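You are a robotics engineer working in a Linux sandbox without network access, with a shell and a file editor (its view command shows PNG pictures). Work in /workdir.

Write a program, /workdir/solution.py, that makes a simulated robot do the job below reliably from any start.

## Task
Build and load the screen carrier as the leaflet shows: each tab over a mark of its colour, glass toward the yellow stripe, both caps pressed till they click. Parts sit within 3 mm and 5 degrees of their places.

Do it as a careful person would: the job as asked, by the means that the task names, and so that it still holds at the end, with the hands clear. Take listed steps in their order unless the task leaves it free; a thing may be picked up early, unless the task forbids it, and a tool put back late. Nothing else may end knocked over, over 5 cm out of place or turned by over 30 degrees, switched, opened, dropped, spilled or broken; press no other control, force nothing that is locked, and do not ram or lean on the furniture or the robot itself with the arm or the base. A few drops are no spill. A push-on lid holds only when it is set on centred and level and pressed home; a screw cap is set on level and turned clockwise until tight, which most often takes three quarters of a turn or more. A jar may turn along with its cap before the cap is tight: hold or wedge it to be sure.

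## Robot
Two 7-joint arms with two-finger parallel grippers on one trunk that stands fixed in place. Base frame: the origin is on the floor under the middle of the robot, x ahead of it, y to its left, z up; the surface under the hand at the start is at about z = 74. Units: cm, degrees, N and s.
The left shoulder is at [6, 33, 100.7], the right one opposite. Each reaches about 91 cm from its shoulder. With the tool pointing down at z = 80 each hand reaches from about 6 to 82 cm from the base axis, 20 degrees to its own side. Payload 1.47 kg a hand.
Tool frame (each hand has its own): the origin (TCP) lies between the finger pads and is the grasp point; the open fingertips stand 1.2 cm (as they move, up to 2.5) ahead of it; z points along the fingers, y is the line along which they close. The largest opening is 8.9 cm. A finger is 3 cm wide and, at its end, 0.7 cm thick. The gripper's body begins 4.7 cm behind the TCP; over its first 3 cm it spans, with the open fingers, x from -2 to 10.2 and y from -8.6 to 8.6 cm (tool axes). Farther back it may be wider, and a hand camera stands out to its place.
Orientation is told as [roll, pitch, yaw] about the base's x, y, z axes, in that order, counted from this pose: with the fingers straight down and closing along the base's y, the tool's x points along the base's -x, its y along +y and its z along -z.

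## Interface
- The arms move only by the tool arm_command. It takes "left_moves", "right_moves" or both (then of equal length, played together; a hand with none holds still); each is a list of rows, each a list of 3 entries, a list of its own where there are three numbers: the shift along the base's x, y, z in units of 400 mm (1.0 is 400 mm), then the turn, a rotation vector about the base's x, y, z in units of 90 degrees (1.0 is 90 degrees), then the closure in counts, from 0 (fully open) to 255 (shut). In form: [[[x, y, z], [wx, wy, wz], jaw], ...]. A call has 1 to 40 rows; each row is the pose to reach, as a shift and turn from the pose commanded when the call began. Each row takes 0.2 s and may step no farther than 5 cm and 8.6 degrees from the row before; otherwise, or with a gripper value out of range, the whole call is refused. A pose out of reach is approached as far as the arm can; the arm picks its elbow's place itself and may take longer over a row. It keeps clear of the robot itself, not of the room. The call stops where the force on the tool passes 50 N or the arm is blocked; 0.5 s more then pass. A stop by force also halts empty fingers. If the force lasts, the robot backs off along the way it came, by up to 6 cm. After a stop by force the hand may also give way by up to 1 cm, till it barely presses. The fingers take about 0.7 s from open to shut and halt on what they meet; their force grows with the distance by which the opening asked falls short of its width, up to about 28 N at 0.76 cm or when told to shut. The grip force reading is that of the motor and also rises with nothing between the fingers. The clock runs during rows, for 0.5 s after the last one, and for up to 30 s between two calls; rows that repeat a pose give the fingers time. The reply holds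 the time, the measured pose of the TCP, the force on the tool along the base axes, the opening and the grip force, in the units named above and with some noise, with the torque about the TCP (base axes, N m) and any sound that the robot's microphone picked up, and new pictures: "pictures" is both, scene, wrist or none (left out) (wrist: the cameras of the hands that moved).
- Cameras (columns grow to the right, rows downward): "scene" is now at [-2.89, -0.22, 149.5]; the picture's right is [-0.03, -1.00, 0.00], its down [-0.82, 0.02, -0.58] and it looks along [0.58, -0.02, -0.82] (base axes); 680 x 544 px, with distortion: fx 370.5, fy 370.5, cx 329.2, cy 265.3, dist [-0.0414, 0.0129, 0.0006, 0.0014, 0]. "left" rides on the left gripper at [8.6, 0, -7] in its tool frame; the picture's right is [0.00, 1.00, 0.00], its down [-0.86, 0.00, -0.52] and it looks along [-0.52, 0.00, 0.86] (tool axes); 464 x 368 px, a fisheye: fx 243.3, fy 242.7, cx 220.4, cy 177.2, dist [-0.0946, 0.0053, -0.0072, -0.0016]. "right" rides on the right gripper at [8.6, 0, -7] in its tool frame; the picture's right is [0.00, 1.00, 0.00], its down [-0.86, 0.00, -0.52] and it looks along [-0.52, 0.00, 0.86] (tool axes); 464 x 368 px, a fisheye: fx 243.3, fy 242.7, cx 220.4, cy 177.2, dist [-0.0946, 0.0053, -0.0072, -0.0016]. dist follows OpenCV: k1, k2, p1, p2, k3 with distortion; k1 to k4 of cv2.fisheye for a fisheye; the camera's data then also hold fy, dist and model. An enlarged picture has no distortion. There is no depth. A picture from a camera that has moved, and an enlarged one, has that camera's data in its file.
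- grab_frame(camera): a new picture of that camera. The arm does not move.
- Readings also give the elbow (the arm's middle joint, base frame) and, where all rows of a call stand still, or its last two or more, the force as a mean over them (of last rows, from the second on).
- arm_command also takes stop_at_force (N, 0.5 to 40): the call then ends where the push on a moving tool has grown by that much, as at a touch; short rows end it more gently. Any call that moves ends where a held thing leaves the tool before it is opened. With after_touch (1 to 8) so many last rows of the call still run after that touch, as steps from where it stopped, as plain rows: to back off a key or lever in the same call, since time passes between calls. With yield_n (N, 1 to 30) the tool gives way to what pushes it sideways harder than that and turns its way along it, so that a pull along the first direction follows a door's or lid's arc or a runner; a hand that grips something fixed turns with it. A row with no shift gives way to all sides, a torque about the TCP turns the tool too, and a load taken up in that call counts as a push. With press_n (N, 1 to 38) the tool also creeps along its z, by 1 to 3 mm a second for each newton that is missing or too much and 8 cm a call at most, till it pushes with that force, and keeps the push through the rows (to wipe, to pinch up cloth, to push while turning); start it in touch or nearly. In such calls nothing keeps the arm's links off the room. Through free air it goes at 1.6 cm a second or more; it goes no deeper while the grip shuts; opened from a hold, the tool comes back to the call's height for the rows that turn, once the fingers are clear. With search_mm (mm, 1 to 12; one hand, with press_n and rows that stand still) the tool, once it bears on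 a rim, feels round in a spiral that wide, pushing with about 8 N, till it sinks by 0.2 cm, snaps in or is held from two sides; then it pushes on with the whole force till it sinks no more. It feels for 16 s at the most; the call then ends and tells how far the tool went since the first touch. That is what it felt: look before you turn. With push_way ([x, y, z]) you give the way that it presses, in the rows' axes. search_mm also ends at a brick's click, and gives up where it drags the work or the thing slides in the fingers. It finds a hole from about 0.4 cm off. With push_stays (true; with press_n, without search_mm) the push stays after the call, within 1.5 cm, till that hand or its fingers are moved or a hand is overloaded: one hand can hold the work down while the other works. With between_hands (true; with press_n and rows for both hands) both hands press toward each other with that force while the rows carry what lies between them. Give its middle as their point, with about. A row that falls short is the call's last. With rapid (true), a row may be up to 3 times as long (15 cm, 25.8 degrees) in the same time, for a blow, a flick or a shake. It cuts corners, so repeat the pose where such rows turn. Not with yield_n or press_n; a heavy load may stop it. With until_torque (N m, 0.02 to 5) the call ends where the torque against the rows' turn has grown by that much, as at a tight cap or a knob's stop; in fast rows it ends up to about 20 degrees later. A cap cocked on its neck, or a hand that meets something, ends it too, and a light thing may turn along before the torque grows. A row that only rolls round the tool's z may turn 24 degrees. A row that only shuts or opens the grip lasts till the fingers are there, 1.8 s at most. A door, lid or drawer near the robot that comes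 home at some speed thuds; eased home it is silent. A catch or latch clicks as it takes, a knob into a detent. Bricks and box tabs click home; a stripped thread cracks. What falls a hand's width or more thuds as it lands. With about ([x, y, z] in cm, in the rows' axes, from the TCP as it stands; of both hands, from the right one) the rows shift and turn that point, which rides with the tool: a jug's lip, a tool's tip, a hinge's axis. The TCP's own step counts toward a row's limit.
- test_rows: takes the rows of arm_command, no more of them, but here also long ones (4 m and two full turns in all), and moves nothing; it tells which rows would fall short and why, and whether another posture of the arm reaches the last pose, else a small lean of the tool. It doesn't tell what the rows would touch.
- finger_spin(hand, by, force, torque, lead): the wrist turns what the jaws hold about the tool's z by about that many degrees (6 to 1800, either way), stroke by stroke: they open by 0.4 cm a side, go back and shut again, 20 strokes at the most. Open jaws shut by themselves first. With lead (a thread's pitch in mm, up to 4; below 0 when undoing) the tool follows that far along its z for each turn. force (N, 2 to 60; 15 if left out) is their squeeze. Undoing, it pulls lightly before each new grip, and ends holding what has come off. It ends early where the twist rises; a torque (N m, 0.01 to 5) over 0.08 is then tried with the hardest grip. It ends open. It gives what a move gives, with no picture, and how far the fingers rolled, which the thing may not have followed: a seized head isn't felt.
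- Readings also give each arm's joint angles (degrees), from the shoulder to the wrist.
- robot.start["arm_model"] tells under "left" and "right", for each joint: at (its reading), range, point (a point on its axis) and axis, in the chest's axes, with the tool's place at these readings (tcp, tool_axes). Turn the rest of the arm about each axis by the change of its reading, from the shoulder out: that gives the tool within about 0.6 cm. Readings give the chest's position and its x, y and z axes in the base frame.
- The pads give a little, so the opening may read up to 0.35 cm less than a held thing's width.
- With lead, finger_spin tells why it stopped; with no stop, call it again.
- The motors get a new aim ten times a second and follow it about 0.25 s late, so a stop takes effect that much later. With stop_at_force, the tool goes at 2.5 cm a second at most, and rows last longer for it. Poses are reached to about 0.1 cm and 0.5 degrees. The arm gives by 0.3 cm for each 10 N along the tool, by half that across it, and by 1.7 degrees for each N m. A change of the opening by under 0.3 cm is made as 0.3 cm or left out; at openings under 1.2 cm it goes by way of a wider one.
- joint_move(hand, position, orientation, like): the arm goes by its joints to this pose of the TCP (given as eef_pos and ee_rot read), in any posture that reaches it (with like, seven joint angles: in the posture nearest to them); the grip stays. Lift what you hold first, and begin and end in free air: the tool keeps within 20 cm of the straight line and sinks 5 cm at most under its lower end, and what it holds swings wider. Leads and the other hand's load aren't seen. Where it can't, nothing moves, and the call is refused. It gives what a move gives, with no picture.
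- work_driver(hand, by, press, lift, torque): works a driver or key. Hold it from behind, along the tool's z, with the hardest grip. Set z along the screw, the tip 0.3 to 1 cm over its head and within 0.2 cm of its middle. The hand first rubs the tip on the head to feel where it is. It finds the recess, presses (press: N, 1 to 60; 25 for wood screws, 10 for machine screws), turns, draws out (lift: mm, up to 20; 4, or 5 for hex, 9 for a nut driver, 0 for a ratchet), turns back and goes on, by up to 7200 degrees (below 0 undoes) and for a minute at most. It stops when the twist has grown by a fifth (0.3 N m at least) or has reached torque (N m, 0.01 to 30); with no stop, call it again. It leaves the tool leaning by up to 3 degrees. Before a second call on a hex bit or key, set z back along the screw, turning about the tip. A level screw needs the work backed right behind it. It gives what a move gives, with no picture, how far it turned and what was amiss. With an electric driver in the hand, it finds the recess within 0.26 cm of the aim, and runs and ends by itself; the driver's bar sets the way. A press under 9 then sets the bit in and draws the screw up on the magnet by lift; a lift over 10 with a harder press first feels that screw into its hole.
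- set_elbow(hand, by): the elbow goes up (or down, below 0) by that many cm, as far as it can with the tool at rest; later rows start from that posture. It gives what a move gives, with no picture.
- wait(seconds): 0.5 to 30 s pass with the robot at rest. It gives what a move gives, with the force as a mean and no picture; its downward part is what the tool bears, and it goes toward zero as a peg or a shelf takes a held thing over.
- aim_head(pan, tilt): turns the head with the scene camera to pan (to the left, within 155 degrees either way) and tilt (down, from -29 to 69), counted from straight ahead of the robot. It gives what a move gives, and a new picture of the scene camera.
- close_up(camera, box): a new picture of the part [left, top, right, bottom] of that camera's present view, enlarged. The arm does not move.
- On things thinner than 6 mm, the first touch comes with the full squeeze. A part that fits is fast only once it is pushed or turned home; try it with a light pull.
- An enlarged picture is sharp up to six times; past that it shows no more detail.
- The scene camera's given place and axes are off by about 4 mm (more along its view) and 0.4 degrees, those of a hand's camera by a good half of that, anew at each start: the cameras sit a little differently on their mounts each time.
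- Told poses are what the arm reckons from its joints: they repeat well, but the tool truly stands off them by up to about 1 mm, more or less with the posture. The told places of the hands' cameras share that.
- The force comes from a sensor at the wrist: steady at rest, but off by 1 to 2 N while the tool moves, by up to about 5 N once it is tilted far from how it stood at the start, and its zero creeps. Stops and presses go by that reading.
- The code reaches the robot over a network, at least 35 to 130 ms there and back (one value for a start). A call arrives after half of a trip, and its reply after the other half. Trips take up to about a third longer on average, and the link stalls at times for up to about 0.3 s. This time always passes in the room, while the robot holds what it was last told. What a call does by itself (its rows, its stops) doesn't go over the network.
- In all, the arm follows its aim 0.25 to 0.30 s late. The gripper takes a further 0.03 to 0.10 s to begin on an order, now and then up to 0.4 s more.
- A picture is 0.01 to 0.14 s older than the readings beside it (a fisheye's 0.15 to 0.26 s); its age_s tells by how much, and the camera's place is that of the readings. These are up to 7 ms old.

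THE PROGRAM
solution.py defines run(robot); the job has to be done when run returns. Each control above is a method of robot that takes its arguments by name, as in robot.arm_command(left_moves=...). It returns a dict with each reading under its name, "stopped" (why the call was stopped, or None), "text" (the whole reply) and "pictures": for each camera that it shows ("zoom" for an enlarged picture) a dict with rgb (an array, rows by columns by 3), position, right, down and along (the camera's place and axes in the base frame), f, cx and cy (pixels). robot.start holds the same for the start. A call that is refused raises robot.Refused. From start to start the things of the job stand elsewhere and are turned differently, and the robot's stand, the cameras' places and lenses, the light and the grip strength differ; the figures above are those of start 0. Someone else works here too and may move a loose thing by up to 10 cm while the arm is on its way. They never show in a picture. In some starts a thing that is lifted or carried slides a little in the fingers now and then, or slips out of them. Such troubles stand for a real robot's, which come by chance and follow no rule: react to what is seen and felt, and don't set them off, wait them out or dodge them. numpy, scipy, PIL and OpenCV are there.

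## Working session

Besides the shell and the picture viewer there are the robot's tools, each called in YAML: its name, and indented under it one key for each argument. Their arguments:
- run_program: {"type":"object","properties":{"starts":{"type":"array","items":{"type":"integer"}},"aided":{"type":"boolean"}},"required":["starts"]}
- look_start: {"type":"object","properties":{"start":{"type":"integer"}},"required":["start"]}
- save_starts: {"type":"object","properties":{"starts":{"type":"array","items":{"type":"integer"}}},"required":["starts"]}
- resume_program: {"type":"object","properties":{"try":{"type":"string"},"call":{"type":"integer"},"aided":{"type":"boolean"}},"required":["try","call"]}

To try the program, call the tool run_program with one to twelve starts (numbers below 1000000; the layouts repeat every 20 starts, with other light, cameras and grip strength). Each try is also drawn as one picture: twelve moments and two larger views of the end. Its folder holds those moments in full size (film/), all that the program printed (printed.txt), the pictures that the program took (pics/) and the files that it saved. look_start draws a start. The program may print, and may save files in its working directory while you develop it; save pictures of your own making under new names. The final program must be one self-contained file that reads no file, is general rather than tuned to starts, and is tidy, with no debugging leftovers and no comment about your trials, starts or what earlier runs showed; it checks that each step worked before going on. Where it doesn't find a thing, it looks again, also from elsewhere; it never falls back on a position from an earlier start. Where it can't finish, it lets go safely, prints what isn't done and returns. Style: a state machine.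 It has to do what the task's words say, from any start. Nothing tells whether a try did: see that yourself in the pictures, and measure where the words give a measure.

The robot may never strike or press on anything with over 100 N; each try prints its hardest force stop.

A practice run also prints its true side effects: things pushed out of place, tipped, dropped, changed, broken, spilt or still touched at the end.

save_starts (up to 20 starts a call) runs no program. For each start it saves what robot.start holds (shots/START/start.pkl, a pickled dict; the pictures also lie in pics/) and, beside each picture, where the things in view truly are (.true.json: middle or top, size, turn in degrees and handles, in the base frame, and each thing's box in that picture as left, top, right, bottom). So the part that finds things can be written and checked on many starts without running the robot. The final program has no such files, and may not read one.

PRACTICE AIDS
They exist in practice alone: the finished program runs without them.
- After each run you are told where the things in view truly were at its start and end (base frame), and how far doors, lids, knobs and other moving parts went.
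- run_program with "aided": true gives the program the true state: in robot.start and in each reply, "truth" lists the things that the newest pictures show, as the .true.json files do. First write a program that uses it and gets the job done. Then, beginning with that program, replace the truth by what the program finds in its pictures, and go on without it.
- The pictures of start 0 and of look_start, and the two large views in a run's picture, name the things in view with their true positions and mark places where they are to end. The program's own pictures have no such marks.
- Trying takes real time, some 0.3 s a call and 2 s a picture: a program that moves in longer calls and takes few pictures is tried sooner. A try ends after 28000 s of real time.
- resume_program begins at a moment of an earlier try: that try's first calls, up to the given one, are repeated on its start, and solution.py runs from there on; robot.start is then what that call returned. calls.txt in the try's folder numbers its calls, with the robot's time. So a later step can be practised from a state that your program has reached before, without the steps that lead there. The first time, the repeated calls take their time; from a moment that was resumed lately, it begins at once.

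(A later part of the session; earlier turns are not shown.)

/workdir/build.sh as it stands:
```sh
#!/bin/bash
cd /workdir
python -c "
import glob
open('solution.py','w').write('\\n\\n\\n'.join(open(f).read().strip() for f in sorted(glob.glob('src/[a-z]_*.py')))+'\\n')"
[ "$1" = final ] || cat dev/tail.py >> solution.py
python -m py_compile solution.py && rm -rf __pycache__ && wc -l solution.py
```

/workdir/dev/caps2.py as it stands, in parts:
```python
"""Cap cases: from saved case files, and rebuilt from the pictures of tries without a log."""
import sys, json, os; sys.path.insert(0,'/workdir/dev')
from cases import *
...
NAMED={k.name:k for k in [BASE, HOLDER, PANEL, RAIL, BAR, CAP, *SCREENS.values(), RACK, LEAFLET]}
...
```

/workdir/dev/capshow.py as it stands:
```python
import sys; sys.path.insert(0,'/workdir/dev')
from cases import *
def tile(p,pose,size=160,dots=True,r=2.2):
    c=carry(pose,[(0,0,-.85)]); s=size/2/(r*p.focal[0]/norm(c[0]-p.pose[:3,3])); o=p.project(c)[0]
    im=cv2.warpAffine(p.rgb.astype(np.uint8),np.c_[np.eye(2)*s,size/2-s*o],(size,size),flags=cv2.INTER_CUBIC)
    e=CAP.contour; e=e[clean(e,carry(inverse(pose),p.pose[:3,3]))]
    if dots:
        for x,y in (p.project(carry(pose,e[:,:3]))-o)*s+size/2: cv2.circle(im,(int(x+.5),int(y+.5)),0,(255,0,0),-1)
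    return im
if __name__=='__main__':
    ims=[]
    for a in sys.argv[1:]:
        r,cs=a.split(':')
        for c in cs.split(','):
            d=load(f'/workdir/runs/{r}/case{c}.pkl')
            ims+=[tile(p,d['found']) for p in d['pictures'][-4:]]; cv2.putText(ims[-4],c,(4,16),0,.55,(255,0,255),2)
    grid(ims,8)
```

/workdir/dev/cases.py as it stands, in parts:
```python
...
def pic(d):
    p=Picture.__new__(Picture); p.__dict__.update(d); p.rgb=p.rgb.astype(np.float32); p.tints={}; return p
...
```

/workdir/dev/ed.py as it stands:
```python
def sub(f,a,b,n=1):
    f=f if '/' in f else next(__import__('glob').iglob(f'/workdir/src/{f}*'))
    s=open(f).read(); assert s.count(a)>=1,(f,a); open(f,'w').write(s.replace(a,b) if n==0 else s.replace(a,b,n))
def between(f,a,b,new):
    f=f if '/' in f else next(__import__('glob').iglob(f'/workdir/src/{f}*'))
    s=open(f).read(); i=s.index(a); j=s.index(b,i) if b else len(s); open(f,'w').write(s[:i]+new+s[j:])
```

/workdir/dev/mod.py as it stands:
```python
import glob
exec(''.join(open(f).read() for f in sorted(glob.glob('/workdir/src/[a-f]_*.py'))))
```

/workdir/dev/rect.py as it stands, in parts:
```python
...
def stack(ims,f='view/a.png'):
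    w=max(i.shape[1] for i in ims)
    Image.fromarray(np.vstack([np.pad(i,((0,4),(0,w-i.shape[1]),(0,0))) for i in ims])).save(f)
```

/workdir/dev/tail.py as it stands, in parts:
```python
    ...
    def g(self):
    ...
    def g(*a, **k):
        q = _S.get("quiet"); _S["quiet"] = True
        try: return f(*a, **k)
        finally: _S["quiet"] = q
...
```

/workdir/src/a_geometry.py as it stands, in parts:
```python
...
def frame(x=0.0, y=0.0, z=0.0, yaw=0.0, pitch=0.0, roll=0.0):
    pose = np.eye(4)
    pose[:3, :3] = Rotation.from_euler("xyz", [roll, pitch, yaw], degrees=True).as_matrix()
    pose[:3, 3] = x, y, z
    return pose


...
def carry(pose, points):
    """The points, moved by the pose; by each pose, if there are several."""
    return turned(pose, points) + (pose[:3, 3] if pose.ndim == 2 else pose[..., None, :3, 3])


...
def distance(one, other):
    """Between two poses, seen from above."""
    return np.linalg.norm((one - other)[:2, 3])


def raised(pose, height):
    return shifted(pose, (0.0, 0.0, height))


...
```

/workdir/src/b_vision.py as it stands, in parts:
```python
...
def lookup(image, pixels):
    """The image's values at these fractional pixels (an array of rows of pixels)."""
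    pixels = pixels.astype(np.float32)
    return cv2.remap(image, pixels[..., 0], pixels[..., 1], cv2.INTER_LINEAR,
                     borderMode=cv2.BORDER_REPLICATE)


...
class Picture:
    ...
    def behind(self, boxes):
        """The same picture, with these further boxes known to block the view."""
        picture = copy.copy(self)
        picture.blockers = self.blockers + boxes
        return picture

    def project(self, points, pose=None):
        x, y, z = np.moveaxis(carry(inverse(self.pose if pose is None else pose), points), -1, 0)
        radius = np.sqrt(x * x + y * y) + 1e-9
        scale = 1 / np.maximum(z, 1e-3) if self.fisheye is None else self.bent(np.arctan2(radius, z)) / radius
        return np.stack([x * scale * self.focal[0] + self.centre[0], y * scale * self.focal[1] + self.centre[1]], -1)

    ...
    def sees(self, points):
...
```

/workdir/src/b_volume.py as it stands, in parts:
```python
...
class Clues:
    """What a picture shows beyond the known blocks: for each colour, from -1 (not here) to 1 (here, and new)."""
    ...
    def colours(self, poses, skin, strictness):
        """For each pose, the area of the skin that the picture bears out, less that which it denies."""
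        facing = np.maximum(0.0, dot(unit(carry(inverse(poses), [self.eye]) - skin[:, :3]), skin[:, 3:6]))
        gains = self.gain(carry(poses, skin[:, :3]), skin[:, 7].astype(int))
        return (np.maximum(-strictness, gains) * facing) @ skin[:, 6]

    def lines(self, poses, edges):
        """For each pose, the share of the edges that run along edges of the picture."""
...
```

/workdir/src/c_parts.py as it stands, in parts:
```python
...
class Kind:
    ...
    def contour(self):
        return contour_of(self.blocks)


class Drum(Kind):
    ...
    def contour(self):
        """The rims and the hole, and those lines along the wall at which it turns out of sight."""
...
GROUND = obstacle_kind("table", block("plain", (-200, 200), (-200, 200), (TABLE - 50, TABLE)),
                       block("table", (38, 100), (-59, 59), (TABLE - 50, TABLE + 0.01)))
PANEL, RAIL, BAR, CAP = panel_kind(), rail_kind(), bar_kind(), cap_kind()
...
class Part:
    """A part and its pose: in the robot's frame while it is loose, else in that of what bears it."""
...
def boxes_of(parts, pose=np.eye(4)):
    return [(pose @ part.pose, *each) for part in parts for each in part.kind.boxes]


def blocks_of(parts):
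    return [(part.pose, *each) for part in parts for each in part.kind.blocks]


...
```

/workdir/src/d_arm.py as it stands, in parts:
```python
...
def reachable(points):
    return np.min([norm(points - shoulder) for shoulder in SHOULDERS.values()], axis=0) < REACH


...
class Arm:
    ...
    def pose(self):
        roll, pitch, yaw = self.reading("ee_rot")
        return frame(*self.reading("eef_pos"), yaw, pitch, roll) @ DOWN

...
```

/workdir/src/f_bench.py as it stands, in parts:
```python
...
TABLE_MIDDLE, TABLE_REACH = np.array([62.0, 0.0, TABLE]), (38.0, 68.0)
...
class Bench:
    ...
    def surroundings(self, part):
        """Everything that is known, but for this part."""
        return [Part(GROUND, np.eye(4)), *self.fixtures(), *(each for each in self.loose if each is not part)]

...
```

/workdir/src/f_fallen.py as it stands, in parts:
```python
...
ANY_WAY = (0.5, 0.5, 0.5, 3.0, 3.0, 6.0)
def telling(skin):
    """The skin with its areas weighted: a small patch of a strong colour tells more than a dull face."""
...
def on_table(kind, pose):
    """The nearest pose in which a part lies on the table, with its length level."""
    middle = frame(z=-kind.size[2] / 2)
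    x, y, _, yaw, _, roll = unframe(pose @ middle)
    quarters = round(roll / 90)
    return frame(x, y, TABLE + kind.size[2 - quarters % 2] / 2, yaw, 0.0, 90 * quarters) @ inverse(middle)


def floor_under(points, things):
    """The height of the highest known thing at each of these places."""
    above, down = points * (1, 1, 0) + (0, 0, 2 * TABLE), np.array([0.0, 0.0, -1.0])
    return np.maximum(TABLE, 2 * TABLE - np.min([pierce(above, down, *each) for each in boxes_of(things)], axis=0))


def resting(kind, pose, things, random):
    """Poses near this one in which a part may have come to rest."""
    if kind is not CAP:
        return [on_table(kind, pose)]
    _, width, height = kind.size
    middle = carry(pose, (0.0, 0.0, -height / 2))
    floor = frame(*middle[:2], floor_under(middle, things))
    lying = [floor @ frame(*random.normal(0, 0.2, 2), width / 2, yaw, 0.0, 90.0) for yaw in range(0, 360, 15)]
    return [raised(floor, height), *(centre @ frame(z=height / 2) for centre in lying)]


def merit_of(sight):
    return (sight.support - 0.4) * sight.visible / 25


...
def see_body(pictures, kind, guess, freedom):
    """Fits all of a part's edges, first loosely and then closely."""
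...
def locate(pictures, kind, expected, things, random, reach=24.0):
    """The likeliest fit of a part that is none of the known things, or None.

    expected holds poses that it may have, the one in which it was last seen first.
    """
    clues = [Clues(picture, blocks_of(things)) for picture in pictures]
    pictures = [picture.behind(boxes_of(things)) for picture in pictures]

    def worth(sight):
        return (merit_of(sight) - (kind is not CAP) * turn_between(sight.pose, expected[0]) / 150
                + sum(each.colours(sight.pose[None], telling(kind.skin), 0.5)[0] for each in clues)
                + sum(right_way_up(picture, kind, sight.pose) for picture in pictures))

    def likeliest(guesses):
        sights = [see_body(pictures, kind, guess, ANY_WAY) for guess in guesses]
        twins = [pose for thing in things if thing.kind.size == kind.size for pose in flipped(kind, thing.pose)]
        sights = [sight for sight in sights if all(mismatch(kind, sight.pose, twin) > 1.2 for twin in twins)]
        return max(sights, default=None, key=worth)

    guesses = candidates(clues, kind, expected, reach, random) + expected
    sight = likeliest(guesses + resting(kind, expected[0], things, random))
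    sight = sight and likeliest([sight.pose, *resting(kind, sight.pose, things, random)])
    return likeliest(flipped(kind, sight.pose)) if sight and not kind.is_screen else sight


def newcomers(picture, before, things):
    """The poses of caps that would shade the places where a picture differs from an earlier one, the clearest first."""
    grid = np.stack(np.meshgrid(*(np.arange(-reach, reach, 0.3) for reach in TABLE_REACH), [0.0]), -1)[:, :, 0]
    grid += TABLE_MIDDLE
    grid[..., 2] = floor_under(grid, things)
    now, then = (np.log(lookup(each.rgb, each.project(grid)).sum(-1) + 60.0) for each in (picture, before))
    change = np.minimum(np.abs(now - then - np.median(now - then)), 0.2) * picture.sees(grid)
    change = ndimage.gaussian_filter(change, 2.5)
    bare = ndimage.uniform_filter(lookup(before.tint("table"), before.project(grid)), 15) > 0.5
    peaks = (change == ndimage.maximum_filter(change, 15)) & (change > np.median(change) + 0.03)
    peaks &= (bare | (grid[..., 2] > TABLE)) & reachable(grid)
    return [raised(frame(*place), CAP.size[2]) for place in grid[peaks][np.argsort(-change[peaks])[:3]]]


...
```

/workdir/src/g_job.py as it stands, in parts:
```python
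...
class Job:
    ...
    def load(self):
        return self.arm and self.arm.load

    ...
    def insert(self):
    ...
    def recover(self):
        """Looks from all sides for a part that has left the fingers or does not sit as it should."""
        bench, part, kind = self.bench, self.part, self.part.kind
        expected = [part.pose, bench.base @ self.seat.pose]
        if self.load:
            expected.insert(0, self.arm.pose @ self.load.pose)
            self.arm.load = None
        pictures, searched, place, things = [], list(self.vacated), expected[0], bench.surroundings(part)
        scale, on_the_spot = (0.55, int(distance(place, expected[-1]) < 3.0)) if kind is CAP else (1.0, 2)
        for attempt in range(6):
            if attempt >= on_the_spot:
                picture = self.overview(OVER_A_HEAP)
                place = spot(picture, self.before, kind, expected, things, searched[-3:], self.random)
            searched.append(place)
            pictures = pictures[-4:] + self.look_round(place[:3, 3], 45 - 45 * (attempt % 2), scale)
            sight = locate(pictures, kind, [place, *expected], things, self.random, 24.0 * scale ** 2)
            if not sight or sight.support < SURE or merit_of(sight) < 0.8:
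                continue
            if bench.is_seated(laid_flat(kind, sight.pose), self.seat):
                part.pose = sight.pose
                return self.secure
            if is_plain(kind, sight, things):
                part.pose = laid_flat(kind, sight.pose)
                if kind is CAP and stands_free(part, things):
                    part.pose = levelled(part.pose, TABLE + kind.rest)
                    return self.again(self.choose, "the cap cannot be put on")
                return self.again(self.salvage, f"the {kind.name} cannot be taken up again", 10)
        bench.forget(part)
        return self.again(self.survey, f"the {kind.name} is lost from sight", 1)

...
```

```bash
cd /workdir && grep "locate\|INJECT\|AGAIN\|newcomers" runs/079_start2053/log.txt | cut -c1-110 | head -18;  grep "locate\|newcomers" runs/079_start2049/log.txt | cut -c1-110 | head -8
```

```text
INJECT drop at row 3 of 5
      newcomers [66.6 -29.3 75.7] [39.6 -29.9 77.9]
      locate case1 sup 0.56 of 45 at [49.0 -15.4 85.3 -0.1 -0.4 95.5] None
      newcomers [66.6 -29.3 75.7] [39.6 -30.2 77.9]
      locate case2 sup 0.00 of 3 at [65.3 -28.0 72.3 112.0 -69.5 -143.7] None
      newcomers [32.7 -56.9 75.7] [39.6 -29.9 77.9] [66.6 -29.3 75.7]
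      locate case3 sup 0.89 of 27 at [48.8 -15.4 85.2 31.1 45.6 -47.3] None
      newcomers [66.6 -29.3 75.7] [39.6 -29.9 77.9]
      locate case4 sup 0.66 of 38 at [70.5 -26.5 88.1 -20.5 -59.7 176.0] None
      newcomers [66.6 -29.3 75.7] [39.6 -29.9 77.9]
      locate case5 sup 0.56 of 177 at [38.6 -21.5 85.6 49.3 1.3 168.2] None
      newcomers [66.6 -29.3 75.7] [39.6 -29.9 77.9]
      locate case6 sup 0.46 of 37 at [64.9 -28.8 73.5 -159.1 34.8 24.2] None
!! AGAIN the cap is lost from sight
!! AGAIN a cap is not to be seen
      newcomers [66.6 -29.3 75.7] [39.6 -29.9 77.9]
      locate case7 sup 0.69 of 231 at [40.5 -31.1 77.1 -138.8 -2.5 -87.7] None
!! AGAIN the cap cannot be taken up again
      newcomers [72.3 -36.8 75.7] [64.2 -16.4 77.9] [36.6 -61.4 75.7]
      locate case1 sup 0.82 of 292 at [64.3 -16.4 76.2 -88.5 -0.2 178.9] None
      newcomers [72.6 -37.1 75.7] [36.6 -62.0 75.7] [36.3 -34.4 75.7]
      locate case2 sup 0.55 of 102 at [42.1 -57.7 88.6 -171.9 -7.8 17.0] None
      newcomers [72.6 -37.1 75.7] [36.9 -62.0 75.7] [36.3 -31.1 75.7]
      locate case3 sup 0.83 of 69 at [70.7 -38.0 74.4 169.3 0.2 -89.8] None
      newcomers [70.2 -37.1 75.7] [72.6 -37.4 75.7] [36.3 -31.7 75.7]
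      locate case4 sup 0.70 of 342 at [71.2 -36.5 75.0 157.0 -33.2 88.4] None
```

```bash
cd /workdir && cat > dev/newstat.py <<'E'
import sys; sys.path.insert(0,'/workdir/dev')
from caps2 import *
for n in sorted(glob.glob('/workdir/runs/07[89]*/new*.pkl'))[::2]:
    picture,before,things=pickle.load(open(n,'rb')); picture,before=pic(picture),pic(before); things=[Part({**NAMED,'table':GROUND}[k],p) for k,p in things]
    grid = np.stack(np.meshgrid(*(np.arange(-reach, reach, 0.3) for reach in TABLE_REACH), [0.0]), -1)[:, :, 0]+TABLE_MIDDLE
    grid[..., 2] = floor_under(grid, things)
    now, then = (np.log(lookup(each.rgb, each.project(grid)).sum(-1) + 60.0) for each in (picture, before))
    raw = np.minimum(np.abs(now - then - np.median(now - then)), 0.2) * picture.sees(grid)
    change = ndimage.gaussian_filter(raw, 2.5)-np.median(raw); wide=ndimage.gaussian_filter(raw, 10)-np.median(raw)
    peaks = (change == ndimage.maximum_filter(change, 15)) & (change > 0.03)&reachable(grid)
    o=np.argsort(-change[peaks])[:6]
    print(n[14:-4].replace('start','').replace('/new',':'),*[f"({g[0]:.0f},{g[1]:.0f}) {c*100:.0f}/{w*100:.0f}" for g,c,w in zip(grid[peaks][o],change[peaks][o],wide[peaks][o])])
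E
python3 dev/newstat.py; grep -A14 "INJECT" runs/079_start2053/log.txt | sed 's/ F \[.*//' | cut -c1-90 | head -14
```

```text
078_2028:320 (61,-41) 16/3 (67,-28) 15/2 (61,25) 7/6 (46,31) 6/4 (58,28) 6/6 (53,29) 6/6
078_2028:403 (76,-24) 17/4 (50,-22) 16/4 (81,-26) 10/2
079_2041:285 (57,-45) 18/4 (58,-27) 16/4 (32,41) 3/2 (62,1) 3/1 (32,34) 3/1
079_2044:263 (57,-34) 17/4 (40,-46) 17/4 (32,53) 3/1
079_2046:282 (54,-58) 18/4 (56,-27) 16/4
079_2046:363 (45,-28) 18/4 (62,-35) 18/4
079_2049:265 (72,-37) 17/4 (64,-16) 16/3 (37,-61) 6/2 (36,-31) 4/2
079_2049:305 (73,-37) 16/5 (37,-62) 6/2 (36,-31) 5/2 (46,-24) 4/2 (55,-24) 3/2
079_2049:349 (73,-37) 12/4 (37,-61) 6/2 (36,-35) 5/2 (36,-31) 5/2 (46,-24) 4/2 (55,-24) 4/2
079_2049:429 (52,-37) 17/4 (59,-24) 15/4
079_2049:476 (34,-68) 19/15 (34,-68) 19/15 (34,-68) 19/15 (34,-68) 19/15 (33,-58) 19/11 (65,-37) 18/5
079_2053:278 (67,-29) 18/5 (40,-30) 17/4
079_2053:312 (67,-29) 18/4 (40,-30) 17/4
079_2053:340 (67,-29) 18/4 (40,-30) 17/4
079_2053:413 (67,-29) 18/4 (58,-43) 17/4
079_2053:498 (46,-44) 18/5 (51,36) 16/4
079_2057:294 (32,-56) 20/12 (31,-68) 20/7 (64,-40) 18/5 (64,-9) 14/3
079_2057:368 (41,-41) 17/4 (54,-28) 17/4 (30,-53) 9/1
079_2057:407 (41,-41) 17/4 (61,-41) 17/4 (30,-53) 12/2
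INJECT drop at row 3 of 5
    #259 t490 r n5 [35.27 -31.36 87.00] [0.3 -40.2 59.5]
recover cap step 12
    #260 t495 r n19 [36.08 -57.00 102.07] [0.0 0.1 140.1]
    #261 aim_head {'pan': 0.0, 'tilt': 48.0} 
      newcomers [66.6 -29.3 75.7] [39.6 -29.9 77.9]
      search pic264 cap 1.6s 1.04[46.8 -44.8 0.0] 0.67[70.6 18.2 0.0] 0.64[68.6 8.8 0.0] 0
    #265 t503 r n18 [36.46 -26.09 84.51] [15.1 0.1 -174.6]
    #267 t509 r n26 [38.43 -33.24 86.49] [-7.6 -12.7 -53.7]
    #269 t515 r n25 [38.00 -28.80 96.64] [-4.6 -23.0 138.6]
    #270 t519 r n15 [37.77 -26.85 86.42] [7.5 -13.0 64.6]
    #272 t523 r n18 [40.85 -26.63 86.45] [-7.5 -12.9 126.4]
      locate case1 sup 0.56 of 45 at [49.0 -15.4 85.3 -0.1 -0.4 95.5] None
    #274 t545 r n18 [36.02 -57.01 102.01] [0.0 0.1 140.3]
```

```bash
cd /workdir && cat > dev/caphold.py <<'E'
import sys; sys.path.insert(0,'/workdir/dev')
from caps2 import *
truth=load('/workdir/runs/079_start2053/case7.pkl')['found']; print(carry(truth,(0,0,-.85)))
ims=[]
for n in (1,3,5):
    d=load(f'/workdir/runs/079_start2053/case{n}.pkl'); things=d['bench'].surroundings(None)
    clues=[Clues(p,blocks_of(things)) for p in d['pictures']]; pics=[p.behind(boxes_of(things)) for p in d['pictures']]
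    for g in (truth,d['found']):
        s=see_body(pics,CAP,g,ANY_WAY)
        print(n,d['last_seen'][:3,3].round(1),f"{s.support:.2f} {s.visible} {merit_of(s):.2f}",carry(s.pose,(0,0,-.85)).round(2),[round(e.colours(s.pose[None],telling(CAP.skin),.5)[0],2) for e in clues])
    if n==1: ims+=[tile(p,truth,200,r=3) for p in pics[-4:]]
grid(ims,4)
E
python3 dev/caphold.py
```

```text
[ 39.98576745 -30.50025912  77.05923471]
1 [ 39.6 -29.9  77.9] 0.74 205 2.76 [ 39.98 -30.51  77.12] [np.float64(-0.19), np.float64(-0.2), np.float64(-0.12), np.float64(-0.23)]
1 [ 39.6 -29.9  77.9] 0.41 34 0.02 [ 48.99 -14.29  85.28] [np.float64(0.0), np.float64(0.0), np.float64(-0.0), np.float64(-0.21)]
3 [ 32.7 -56.9  75.7] 0.72 291 3.70 [ 39.93 -30.5   77.17] [np.float64(-0.14), np.float64(-0.26), np.float64(-0.09), np.float64(-0.11), np.float64(0.0), np.float64(0.0), np.float64(-0.09), np.float64(-0.25)]
3 [ 32.7 -56.9  75.7] 0.88 24 0.46 [ 48.77 -16.12  84.78] [np.float64(0.0), np.float64(0.0), np.float64(-0.17), np.float64(0.0), np.float64(0.0), np.float64(0.0), np.float64(0.0), np.float64(0.0)]
5 [ 39.6 -29.9  77.9] 0.79 239 3.70 [ 39.97 -30.52  77.15] [np.float64(-0.1), np.float64(0.0), np.float64(0.0), np.float64(0.0), np.float64(-0.2), np.float64(-0.2), np.float64(-0.12), np.float64(-0.22)]
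5 [ 39.6 -29.9  77.9] 0.58 178 1.31 [ 38.48 -21.1   86.4 ] [np.float64(0.0), np.float64(0.0), np.float64(0.0), np.float64(0.0), np.float64(-0.01), np.float64(0.0), np.float64(-0.18), np.float64(-0.12)]
```

View /workdir/view/a.png

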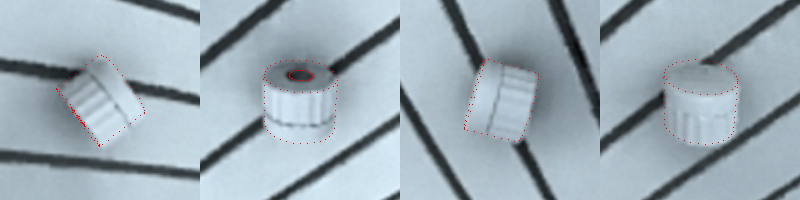

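```bash
cd /workdir && python3 - <<'E'
import sys; sys.path.insert(0,'dev')
from ed import *
between('src/f_fallen.py','def resting(','def merit_of','''def resting(clues, kind, pose, things, random):
    """Likely poses near this one in which a part may have come to rest."""
    if kind is not CAP:
        return [on_table(kind, pose)]
    _, width, height = kind.size
    middle = carry(pose, (0.0, 0.0, -height / 2))
    floor, poses = frame(*middle[:2], floor_under(middle, things)), []
    for centre, roll, count in ((height / 2, 0.0, 3), (width / 2, 90.0, 12)):
        guesses = np.array([floor @ frame(x, y, centre, random.uniform(0, 360), 0.0, roll) @ frame(z=height / 2)
                            for x, y in random.normal(0, 0.5, (300 * count, 2))])
        scores = sum(each.lines(guesses, kind.contour[::2]) for each in clues)
        poses += list(guesses[np.argsort(-scores)[:count]])
    return poses


''')
sub('src/f_fallen.py','resting(kind, expected[0], things, random)','resting(clues, kind, expected[0], things, random)')
sub('src/f_fallen.py','resting(kind, sight.pose, things, random)','resting(clues, kind, sight.pose, things, random)')
between('src/f_fallen.py','    change = ndimage.gaussian_filter(change, 2.5)','    return [raised(frame(*place)','''    change = ndimage.gaussian_filter(change, 2.5) - 2 * ndimage.gaussian_filter(change, 10.0)   # small spots only
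    peaks = (change == ndimage.maximum_filter(change, 15)) & (change > 0.03) & reachable(grid)
''')
sub('src/g_job.py','''        scale, on_the_spot = (0.55, int(distance(place, expected[-1]) < 3.0)) if kind is CAP else (1.0, 2)
''','''        scale, on_the_spot = (0.55, int(not bounced)) if kind is CAP else (1.0, 2)
''')
sub('src/g_job.py','''        expected = [part.pose, bench.base @ self.seat.pose]
        if self.load:''','''        expected = [part.pose, bench.base @ self.seat.pose]
        bounced = self.load and distance(self.arm.pose @ self.load.pose, expected[1]) > 3.0
        if self.load:''')
E
./build.sh; grep -n "^def distance" -A3 src/a_geometry.py; cat > dev/caphold.py <<'E'
import sys; sys.path.insert(0,'/workdir/dev')
from caps2 import *
import time
def job(a):
    f,seed=a; d=load('/workdir/runs/'+f); things=d['bench'].surroundings(None); t0=time.time()
    s=locate(d['pictures'],CAP,[d['last_seen'],d['part'][1]],things,np.random.default_rng(seed),7.3)
    return f"{f} {s.support:.2f} {s.visible} {merit_of(s):.2f} {carry(s.pose,(0,0,-.85)).round(2)} {s.pose[:3,2].round(2)} {time.time()-t0:.0f}s"
import multiprocessing as mp; cv2.setNumThreads(1)
with mp.get_context('fork').Pool(2) as p:
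    for l in p.imap(job,[(f,s) for f in ('079_start2053/case1.pkl','079_start2053/case5.pkl','078_start2028/case3.pkl') for s in range(3)]): print(l)
E
export OMP_NUM_THREADS=1 OPENBLAS_NUM_THREADS=1; python3 dev/caphold.py;  python3 dev/capset.py 2 :18 | cut -c1-22,30-42,60-130
```

```text
2883 solution.py
72:def distance(one, other):
73-    """Between two poses, seen from above."""
74-    return np.linalg.norm((one - other)[:2, 3])
75-
079_start2053/case1.pkl 0.74 203 2.79 [ 39.97 -30.53  77.11] [ 0.67 -0.74  0.05] 16s
079_start2053/case1.pkl 0.78 230 3.52 [ 39.98 -30.53  77.11] [ 0.67 -0.74  0.05] 16s
079_start2053/case1.pkl 0.78 231 3.54 [ 39.97 -30.53  77.11] [ 0.67 -0.74  0.05] 14s
079_start2053/case5.pkl 0.74 274 3.74 [ 39.97 -30.53  77.14] [ 0.68 -0.74  0.04] 27s
079_start2053/case5.pkl 0.75 267 3.73 [ 39.97 -30.53  77.13] [ 0.68 -0.74  0.04] 26s
079_start2053/case5.pkl 0.73 274 3.62 [ 39.97 -30.54  77.14] [ 0.68 -0.74  0.04] 26s
078_start2028/case3.pkl 0.70 257 3.09 [ 76.1  -24.34  77.15] [-0.99 -0.1   0.06] 14s
078_start2028/case3.pkl 0.69 264 3.10 [ 76.1  -24.35  77.15] [-0.99 -0.1   0.06] 13s
078_start2028/case3.pkl 0.70 264 3.14 [ 76.1  -24.35  77.16] [-0.99 -0.1   0.06] 13s
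2013:300       sup 0.652 merit  2.75. ] [0.01 1.   0.1 ] err 0.12 tilt 84/90  ACCEPT paper 0000 flat 90
2013:314       sup 0.727 merit  2.85. ] [-0.    1.    0.07] err 0.16 tilt 86/90  ACCEPT paper 0000 flat 90
2013:355       sup 0.651 merit  2.45. ] [-0.    0.99  0.1 ] err 0.11 tilt 84/90  ACCEPT paper 0000 flat 90
2013:369       sup 0.626 merit  2.65. ] [-0.    1.    0.09] err 0.14 tilt 85/90  ACCEPT paper 0000 flat 90
2013:412       sup 0.655 merit  2.05. ] [0.   0.99 0.13] err 0.12 tilt 83/90  ACCEPT paper 0000 flat 90
2013:466       sup 0.650 merit  2.45. ] [-0.02  0.99  0.11] err 0.11 tilt 84/90  ACCEPT paper 0000 flat 90
2012:350       sup 0.695 merit  2.25.1] [-0.65 -0.76 -0.02] err 0.32 tilt 91/90  ACCEPT paper 0000 flat 90
2012:394       sup 0.634 merit  2.75. ] [-0.65 -0.76  0.02] err 0.42 tilt 89/90  ACCEPT paper 0000 flat 90
2012:408       sup 0.714 merit  2.65. ] [-0.66 -0.75 -0.03] err 0.32 tilt 92/90  ACCEPT paper 0000 flat 90
2012:467       sup 0.705 merit  2.75. ] [-0.53 -0.85  0.07] err 0.19 tilt 86/90  ACCEPT paper 0000 flat 90
2012:524       sup 0.713 merit  2.65. ] [-0.5  -0.86  0.05] err 0.23 tilt 87/90  ACCEPT paper 0000 flat 90
032_40:1       sup 0.763 merit  3.25. ] [0.25 0.97 0.02] err 0.23 tilt 89/90  ACCEPT paper 0000 flat 90
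032_40:2       sup 0.687 merit  5.25. ] [ 0.23  0.97 -0.02] err 0.26 tilt 91/90  ACCEPT paper 0000 flat 90
033_40:2       sup 0.761 merit  3.15. ] [ 0.9  -0.43  0.06] err 0.14 tilt 86/90  ACCEPT paper 0000 flat 90
033_40:3       sup 0.750 merit  5.95. ] [ 0.9  -0.43  0.07] err 0.16 tilt 86/90  ACCEPT paper 0000 flat 90
033_40:4       sup 0.996 merit  6.54.8] [ 0.02  0.01 -1.  ] err 0.17 tilt 179/180  ACCEPT paper 0000 flat 
033_40:5       sup 0.730 merit  3.15. ] [ 1.   -0.01  0.08] err 0.16 tilt 85/90  ACCEPT paper 0000 flat 90
033_40:6       sup 0.976 merit  3.9] [ 0.01 -0.03  1.  ] err 0.09 tilt 2/0  ACCEPT paper 0000 flat 0
```

```bash
cd /workdir && export OMP_NUM_THREADS=1 OPENBLAS_NUM_THREADS=1; timeout 570 python3 dev/capset.py 2 27: | awk '{s=$0; sub(/\[.*\]/,"",s); print s}' | sed 's/paper.*//; s/  */ /g' | tr '\n' ';'; ./build.sh; cp -r src backup/src_ctx16c
```

```text
047_112:1 sup 0.65 vis 186 merit 1.86 err 0.08 tilt 3/0 ;047_112:2 sup 0.56 vis 172 merit 1.13 err 0.05 tilt 3/0 ;047_112:5 sup 0.60 vis 246 merit 1.98 err 0.10 tilt 2/0 ;052_1011:1 sup 0.96 vis 131 merit 2.94 err 0.12 tilt 2/0 ACCEPT ;052_1011:2 sup 0.97 vis 160 merit 3.68 err 0.10 tilt 1/0 ACCEPT ;052_1012:2 sup 0.70 vis 186 merit 2.22 err 0.04 tilt 2/0 ;053_1024:1 sup 0.93 vis 168 merit 3.59 err 0.06 tilt 2/0 ACCEPT ;061_1051:2 sup 0.95 vis 130 merit 2.88 err 0.18 tilt 1/0 ACCEPT ;032_40:3 sup 1.00 vis 20 merit 0.48 NEG ;032_40:4 sup 0.98 vis 56 merit 1.30 NEG ;032_40:6 sup 0.68 vis 76 merit 0.86 NEG ;032_40:8 sup 0.00 vis 0 merit -0.00 NEG ;032_40:9 sup 0.60 vis 233 merit 1.83 NEG ;032_40:14 sup 0.00 vis 0 merit -0.00 NEG ;041_75:3 sup 0.72 vis 65 merit 0.84 NEG ;041_75:4 sup 0.62 vis 238 merit 2.07 NEG ;041_75:5 sup 0.49 vis 208 merit 0.75 NEG ;041_75:6 sup 0.55 vis 173 merit 1.03 NEG ;041_76:3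 sup 0.59 vis 195 merit 1.52 NEG ;041_76:4 sup 0.41 vis 532 merit 0.21 NEG ;041_76:5 sup 0.43 vis 234 merit 0.26 NEG ;041_76:6 sup 0.44 vis 309 merit 0.50 NEG ;041_91:5 sup 0.66 vis 290 merit 3.00 NEG ;041_91:6 sup 0.52 vis 423 merit 2.11 NEG ;041_91:7 sup 0.56 vis 596 merit 3.70 NEG ;041_91:8 sup 0.67 vis 281 merit 3.06 NEG ;041_91:9 sup 0.63 vis 510 merit 4.60 NEG ;041_91:10 sup 0.69 vis 96 merit 1.10 NEG ;041_91:12 sup 0.88 vis 102 merit 1.97 NEG ACCEPT ;044_111:9 sup 0.61 vis 552 merit 4.53 NEG ;044_111:10 sup 0.61 vis 596 merit 5.02 NEG ;044_112:3 sup 0.50 vis 111 merit 0.42 NEG ;044_112:4 sup 0.44 vis 378 merit 0.67 NEG ;044_112:5 sup 0.54 vis 478 merit 2.67 NEG ;044_112:6 sup 0.37 vis 332 merit -0.35 NEG ;047_112:3 sup 0.42 vis 280 merit 0.20 NEG ;047_112:4 sup 0.42 vis 348 merit 0.27 NEG ;2883 solution.py
```

```bash
cd /workdir && ls && wc -l src/*.py && cat build.sh && grep -n "is_plain" -A22 src/f_fallen.py | head -120
```

```text
backup
build.sh
dev
pics
runs
shots
solution.py
src
start0
view
   133 src/a_geometry.py
   327 src/b_vision.py
   122 src/b_volume.py
   282 src/c_parts.py
   264 src/d_arm.py
   192 src/e_plan.py
   251 src/e_rescue.py
   236 src/f_bench.py
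   284 src/f_fallen.py
   540 src/g_job.py
  2631 total
#!/bin/bash
cd /workdir
python -c "
import glob
open('solution.py','w').write('\\n\\n\\n'.join(open(f).read().strip() for f in sorted(glob.glob('src/[a-z]_*.py')))+'\\n')"
[ "$1" = final ] || cat dev/tail.py >> solution.py
python -m py_compile solution.py && rm -rf __pycache__ && wc -l solution.py
141:def is_plain(kind, sight, things):
142-    """Whether a fit is good enough to reach for the part. A cap on its side shows fewer edges than one on end."""
143-    least = 0.8 if near_paper(sight.pose, things, 1.0) else 0.58 + 0.14 * abs(sight.pose[2, 2])
144-    return merit_of(sight) > 1.5 and (kind is not CAP or sight.support > least)
145-
146-
147-def turn_between(one, other):
148-    return np.degrees(Rotation.from_matrix(one[:3, :3].T @ other[:3, :3]).magnitude())
149-
150-
151-def see_body(pictures, kind, guess, freedom):
152-    """Fits all of a part's edges, first loosely and then closely."""
153-    for reach in (0.6, 0.3):
154-        hidden = [picture.behind(boxes_of([Part(kind, guess)])) for picture in pictures]
155-        sight = fit(hidden, kind.contour, guess, 2 * reach * np.array(freedom), reach)
156-        guess = sight.pose
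157-    return sight
158-
159-
160-def locate(pictures, kind, expected, things, random, reach=24.0):
161-    """The likeliest fit of a part that is none of the known things, or None.
162-
163-    expected holds poses that it may have, the one in which it was last seen first.
```

```bash
cd /workdir && cat src/f_fallen.py
```

```text
# ---------------------------------------------------------------- finding a part that has fallen

ANY_WAY = (0.5, 0.5, 0.5, 3.0, 3.0, 6.0)


def telling(skin):
    """The skin with its areas weighted: a small patch of a strong colour tells more than a dull face."""
    skin = skin.copy()
    for tint in np.unique(skin[:, 7]):
        own = skin[:, 7] == tint
        skin[own, 6] *= (1.0 if tint < len(HUES) else 0.35) / np.sqrt(skin[own, 6].sum())
    return skin


def thinned(skin, count, random):
    picks = random.choice(len(skin), count, p=skin[:, 6] / skin[:, 6].sum())
    return np.c_[skin[picks, :6], np.full(count, skin[:, 6].sum() / count), skin[picks, 7]]


def hot_spots(clues, tint, near, reach):
    """The points in space that several pictures show in this colour though nothing known is there."""
    axes = [np.arange(near[k] - reach, near[k] + reach, 0.6) for k in (0, 1)] + [np.arange(0.2, 15, 0.6) + TABLE]
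    grid = np.stack(np.meshgrid(*axes), -1).reshape(-1, 3)
    votes = sum(each.gain(grid, tint) for each in clues) * reachable(grid)
    return grid[votes > max(0.7, 0.6 * votes.max())]


def about(pivots, turns):
    return stacked(turns, pivots - (turns @ pivots[..., None])[..., 0])


def agreement(clues, kind, poses, count, strictness, random):
    """How well the pictures bear out each pose, judged by so many samples of the part's skin and edges."""
    patches, edges = thinned(telling(kind.skin), count, random), random.choice(kind.contour, count)
    return sum(each.colours(poses, patches, strictness) + 0.03 * len(kind.contour) * each.lines(poses, edges)
               for each in clues)


def candidates(clues, kind, expected, reach, random):
    """Poses that explain the new colours in the pictures."""
    skin, poses = kind.skin, list(expected)
    for tint in {skin[-1, 7], skin[:, 7].min()}:
        spots = hot_spots(clues, int(tint), expected[0][:3, 3], reach)
        if len(spots):
            tumbles = Rotation.from_euler("xyz", random.normal(0, (100, 30, 35), (8000, 3)), degrees=True)
            turns = expected[0][:3, :3] @ tumbles.as_matrix()
            points = random.choice(skin[skin[:, 7] == tint, :3], len(turns))
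            seeds = stacked(turns, random.choice(spots, len(turns)) - (turns @ points[..., None])[..., 0])
            ranks = np.argsort(-agreement(clues, kind, seeds, 60, 0.2, random))
            poses += list(seeds[ranks[:40 if tint == skin[-1, 7] else 15]])
    return improved(clues, kind, poses, random)


def improved(clues, kind, poses, random):
    """The poses to which ever finer guesses lead from these, the best first."""
    marks = kind.skin[kind.skin[:, 7] == kind.skin[-1, 7], :3]
    quarter_turns = Rotation.create_group("O").as_matrix()
    for progress in np.linspace(0.0, 1.0, 24):
        count = 1500 // len(poses)
        sizes = 0.1 ** progress * random.uniform(0.0, 1.0, (len(poses) * count, 1))
        sizes[::count] = 0.0
        turns = Rotation.from_rotvec(random.normal(0, (30, 15, 15), (len(sizes), 3)) * sizes, degrees=True)
        moves = about(random.choice(marks, len(sizes)), turns.as_matrix())
        moves[:, :3, 3] += random.normal(0, 1.0, (len(sizes), 3)) * sizes
        moves[1::count] = about(marks.mean(axis=0), random.choice(quarter_turns, len(poses)))
        guesses = np.repeat(poses, count, axis=0) @ moves
        scores = agreement(clues, kind, guesses, int(100 + 150 * progress), 0.2 + 0.5 * progress, random)
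        scores, guesses = scores.reshape(-1, count), guesses.reshape(-1, count, 4, 4)
        poses, scores = guesses[np.arange(len(poses)), scores.argmax(axis=1)], scores.max(axis=1)
        poses = distinct(poses[np.argsort(-scores)], kind, 0.8)[:int(60 - 50 * progress)]
    return poses


def mismatch(kind, one, other):
    """How far a part's corners lie apart between two poses, at the most."""
    return norm(corners_of([(one, *kind.boxes[0])]) - corners_of([(other, *kind.boxes[0])])).max()


def distinct(poses, kind, apart):
    kept = []
    for pose in poses:
        if all(mismatch(kind, pose, other) > apart for other in kept):
            kept.append(pose)
    return kept


def flipped(kind, pose):
    """The poses in which a part fills the same room."""
    middle = frame(z=-kind.size[2] / 2)
    return [pose @ middle @ frame(0, 0, 0, *turn) @ inverse(middle) for turn in np.eye(4, 3, -1) * 180]


def on_table(kind, pose):
    """The nearest pose in which a part lies on the table, with its length level."""
    middle = frame(z=-kind.size[2] / 2)
    x, y, _, yaw, _, roll = unframe(pose @ middle)
    quarters = round(roll / 90)
    return frame(x, y, TABLE + kind.size[2 - quarters % 2] / 2, yaw, 0.0, 90 * quarters) @ inverse(middle)


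def floor_under(points, things):
    """The height of the highest known thing at each of these places."""
    above, down = points * (1, 1, 0) + (0, 0, 2 * TABLE), np.array([0.0, 0.0, -1.0])
    return np.maximum(TABLE, 2 * TABLE - np.min([pierce(above, down, *each) for each in boxes_of(things)], axis=0))


def resting(clues, kind, pose, things, random):
    """Likely poses near this one in which a part may have come to rest."""
    if kind is not CAP:
        return [on_table(kind, pose)]
    _, width, height = kind.size
    middle = carry(pose, (0.0, 0.0, -height / 2))
    floor, poses = frame(*middle[:2], floor_under(middle, things)), []
    for centre, roll, count in ((height / 2, 0.0, 3), (width / 2, 90.0, 12)):
        guesses = np.array([floor @ frame(x, y, centre, random.uniform(0, 360), 0.0, roll) @ frame(z=height / 2)
                            for x, y in random.normal(0, 0.5, (300 * count, 2))])
        scores = sum(each.lines(guesses, kind.contour[::2]) for each in clues)
        poses += list(guesses[np.argsort(-scores)[:count]])
    return poses


def merit_of(sight):
    return (sight.support - 0.4) * sight.visible / 25


def right_way_up(picture, kind, pose):
    """The merit of a panel whose slots show as dark lines at its top, and not at its foot."""
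    def darkness(z):
        points = carry(pose, [(u + aside, 0.55, z) for u in SLOTS for aside in np.linspace(-0.6, 0.6, 13)])
        bright = np.log(lookup(picture.rgb, picture.project(points)[None]).sum(-1) + 10.0).reshape(len(SLOTS), -1)
        return np.median(np.median(bright, axis=1) - bright.min(axis=1))

    return 3.0 * np.clip(darkness(-0.8) - darkness(-5.8), -0.5, 0.5) if kind is PANEL else 0.0


def near_paper(cap, things, margin):
    """The leaflet is as white as a cap, and its edge may pass for one."""
    return overlap(boxes_of([Part(CAP, cap)]), boxes_of(each for each in things if each.kind is LEAFLET), margin) > 0


def is_plain(kind, sight, things):
    """Whether a fit is good enough to reach for the part. A cap on its side shows fewer edges than one on end."""
    least = 0.8 if near_paper(sight.pose, things, 1.0) else 0.58 + 0.14 * abs(sight.pose[2, 2])
    return merit_of(sight) > 1.5 and (kind is not CAP or sight.support > least)


def turn_between(one, other):
    return np.degrees(Rotation.from_matrix(one[:3, :3].T @ other[:3, :3]).magnitude())


def see_body(pictures, kind, guess, freedom):
    """Fits all of a part's edges, first loosely and then closely."""
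    for reach in (0.6, 0.3):
        hidden = [picture.behind(boxes_of([Part(kind, guess)])) for picture in pictures]
        sight = fit(hidden, kind.contour, guess, 2 * reach * np.array(freedom), reach)
        guess = sight.pose
    return sight


def locate(pictures, kind, expected, things, random, reach=24.0):
    """The likeliest fit of a part that is none of the known things, or None.

    expected holds poses that it may have, the one in which it was last seen first.
    """
    clues = [Clues(picture, blocks_of(things)) for picture in pictures]
    pictures = [picture.behind(boxes_of(things)) for picture in pictures]

    def worth(sight):
        return (merit_of(sight) - (kind is not CAP) * turn_between(sight.pose, expected[0]) / 150
                + sum(each.colours(sight.pose[None], telling(kind.skin), 0.5)[0] for each in clues)
                + sum(right_way_up(picture, kind, sight.pose) for picture in pictures))

    def likeliest(guesses):
        sights = [see_body(pictures, kind, guess, ANY_WAY) for guess in guesses]
        twins = [pose for thing in things if thing.kind.size == kind.size for pose in flipped(kind, thing.pose)]
        sights = [sight for sight in sights if all(mismatch(kind, sight.pose, twin) > 1.2 for twin in twins)]
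        return max(sights, default=None, key=worth)

    guesses = candidates(clues, kind, expected, reach, random) + expected
    sight = likeliest(guesses + resting(clues, kind, expected[0], things, random))
    sight = sight and likeliest([sight.pose, *resting(clues, kind, sight.pose, things, random)])
    return likeliest(flipped(kind, sight.pose)) if sight and not kind.is_screen else sight


def newcomers(picture, before, things):
    """The poses of caps that would shade the places where a picture differs from an earlier one, the clearest first."""
    grid = np.stack(np.meshgrid(*(np.arange(-reach, reach, 0.3) for reach in TABLE_REACH), [0.0]), -1)[:, :, 0]
    grid += TABLE_MIDDLE
    grid[..., 2] = floor_under(grid, things)
    now, then = (np.log(lookup(each.rgb, each.project(grid)).sum(-1) + 60.0) for each in (picture, before))
    change = np.minimum(np.abs(now - then - np.median(now - then)), 0.2) * picture.sees(grid)
    change = ndimage.gaussian_filter(change, 2.5) - 2 * ndimage.gaussian_filter(change, 10.0)   # small spots only
    peaks = (change == ndimage.maximum_filter(change, 15)) & (change > 0.03) & reachable(grid)
    return [raised(frame(*place), CAP.size[2]) for place in grid[peaks][np.argsort(-change[peaks])[:3]]]


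def spot(picture, before, kind, expected, things, searched, random):
    """Roughly where a picture of the whole table shows the part, or else where it was last seen."""
    if kind is not CAP:
        sight = locate([picture], kind, expected, things, random, 60.0)
        return sight.pose if sight else expected[0]
    picture, known = picture.behind(boxes_of(things)), [thing.pose for thing in things if thing.kind is CAP]
    poses = (newcomers(picture, before, things) if before else []) + search_table(picture, CAP, 0.55)
    poses = [pose for pose in poses if is_new(pose, known)]
    return min(poses + expected[:1], key=lambda pose: (not is_new(pose, searched), near_paper(pose, things, 3.0)))


def laid_flat(kind, pose):
    """A part that lies on its side, but for a little, is taken to lie quite so."""
    _, width, height = kind.size
    lean = (np.degrees(np.arctan2(pose[2, 2], pose[2, 1])) + 90.0) % 180.0 - 90.0
    middle = frame(z=-height / 2)
    if kind is CAP:     # is round, so any spin will do
        pose = pose @ frame(yaw=np.degrees(np.arctan2(-pose[2, 0], pose[2, 1])))
    if mismatch(kind, pose, on_table(kind, pose)) < 0.8:
        return on_table(kind, pose)
    if abs(np.radians(lean)) * height < width < height:
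        return pose @ middle @ frame(roll=lean) @ inverse(middle)
    return pose


def stands_free(part, things):
    """Whether a part stands upright on the table, with room round it."""
    upright = part.pose[2, 2] > 0.9 and abs(part.pose[2, 3] - TABLE - part.kind.rest) < 0.6
    return upright and not overlap(boxes_of([part]), boxes_of(each for each in things if each.kind is not GROUND), 3.0)


def pinched(kind, held, span):
    """The pose nearest to this one in the tool's frame at which fingers that close on the span hold the part."""
    middle = frame(z=-kind.size[2] / 2)
    centre = held @ middle
    across = centre[:3, 1 if span == kind.size[1] else 2]
    turn = Rotation.align_vectors([(0.0, np.sign(across[1]), 0.0)], [across])[0].as_matrix()
    centre = about(np.array([0.0, 0.0, 1.0]), turn[None])[0] @ centre
    centre[1, 3] = 0.0
    return centre @ inverse(middle)


def clues_in_hand(picture, tool, span, things):
    """What a picture shows beyond the hand and the known things, all in the tool's frame."""
    picture.pose = inverse(tool) @ picture.pose
    known = [(inverse(tool) @ pose, *rest) for pose, *rest in blocks_of(things)]
    hand = hand_boxes(np.eye(4), span)
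    clues = Clues(picture, known + [(pose, "black", low, high) for pose, low, high in hand])
    clues.picture = picture.behind(hand)
    return clues


def see_in_hand(clues, load):
    """The fit of a part that may have slid and turned between the fingers; one for each flip."""
    kind = load.kind

    def refined(pose):
        for reach in (0.6, 0.3):
            hidden = clues.picture.behind(boxes_of([Part(kind, pose)]))
            sight = fit([hidden], moved_edges(kind.contour, pose), np.eye(4), (0.5, 0.05, 0.5, 0.3, 3.0, 0.3), reach)
            sight.pose = pose = sight.pose @ pose
        return sight

    shifts = itertools.product(np.arange(-2.4, 2.5, 0.4), np.arange(-2.4, 2.5, 0.4), range(-30, 31, 3))
    slides = np.array([frame(x, 0.0, z + 1.5, pitch=pitch) @ frame(z=-1.5) for x, z, pitch in shifts])
    scores = agreement([clues], kind, slides @ load.pose, 200, 0.7, np.random.default_rng(0))
    sights = [refined(pose @ frame(x=along)) for pose in (load.pose, slides[scores.argmax()] @ load.pose)
              for along in (0.0, -0.8, 0.8)]
    best = max(sights, key=lambda sight: sight.support + 0.04 * (sight is sights[0]))
    return [best, *map(refined, flipped(kind, best.pose)[1:] if kind in (PANEL, RAIL) else [])]


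def likeliest_flip(views, load):
    """The fits, one for each view, of the way round in which the part most likely sits between the fingers."""
    flips = list(zip(*(see_in_hand(view, load) for view in views)))
    return max(flips, key=lambda flip: (flip is flips[0]) + sum(
        merit_of(sight) + right_way_up(view.picture, load.kind, sight.pose) for view, sight in zip(views, flip)))


def see_wedged(clues, load, random):
    """The pose of a part that may be wedged askew between the fingers, from two views."""
    turns = Rotation.from_rotvec(random.normal(0, 25, (8000, 3)), degrees=True)
    seeds = about(np.array([0.0, 0.0, 1.5]), turns.as_matrix()) @ load.pose
    ranks = np.argsort(-agreement(clues, load.kind, seeds, 100, 0.7, random))
    pairs = [[see_body([each.picture], load.kind, pose, (0.3, 0.3, 0.3, 1.0, 1.0, 2.0)) for each in clues]
             for pose in improved(clues, load.kind, seeds[ranks[:40]], random)]
    first, second = max(pairs, key=lambda pair: min(sight.support for sight in pair))
    return halfway(first.pose, second.pose)
```

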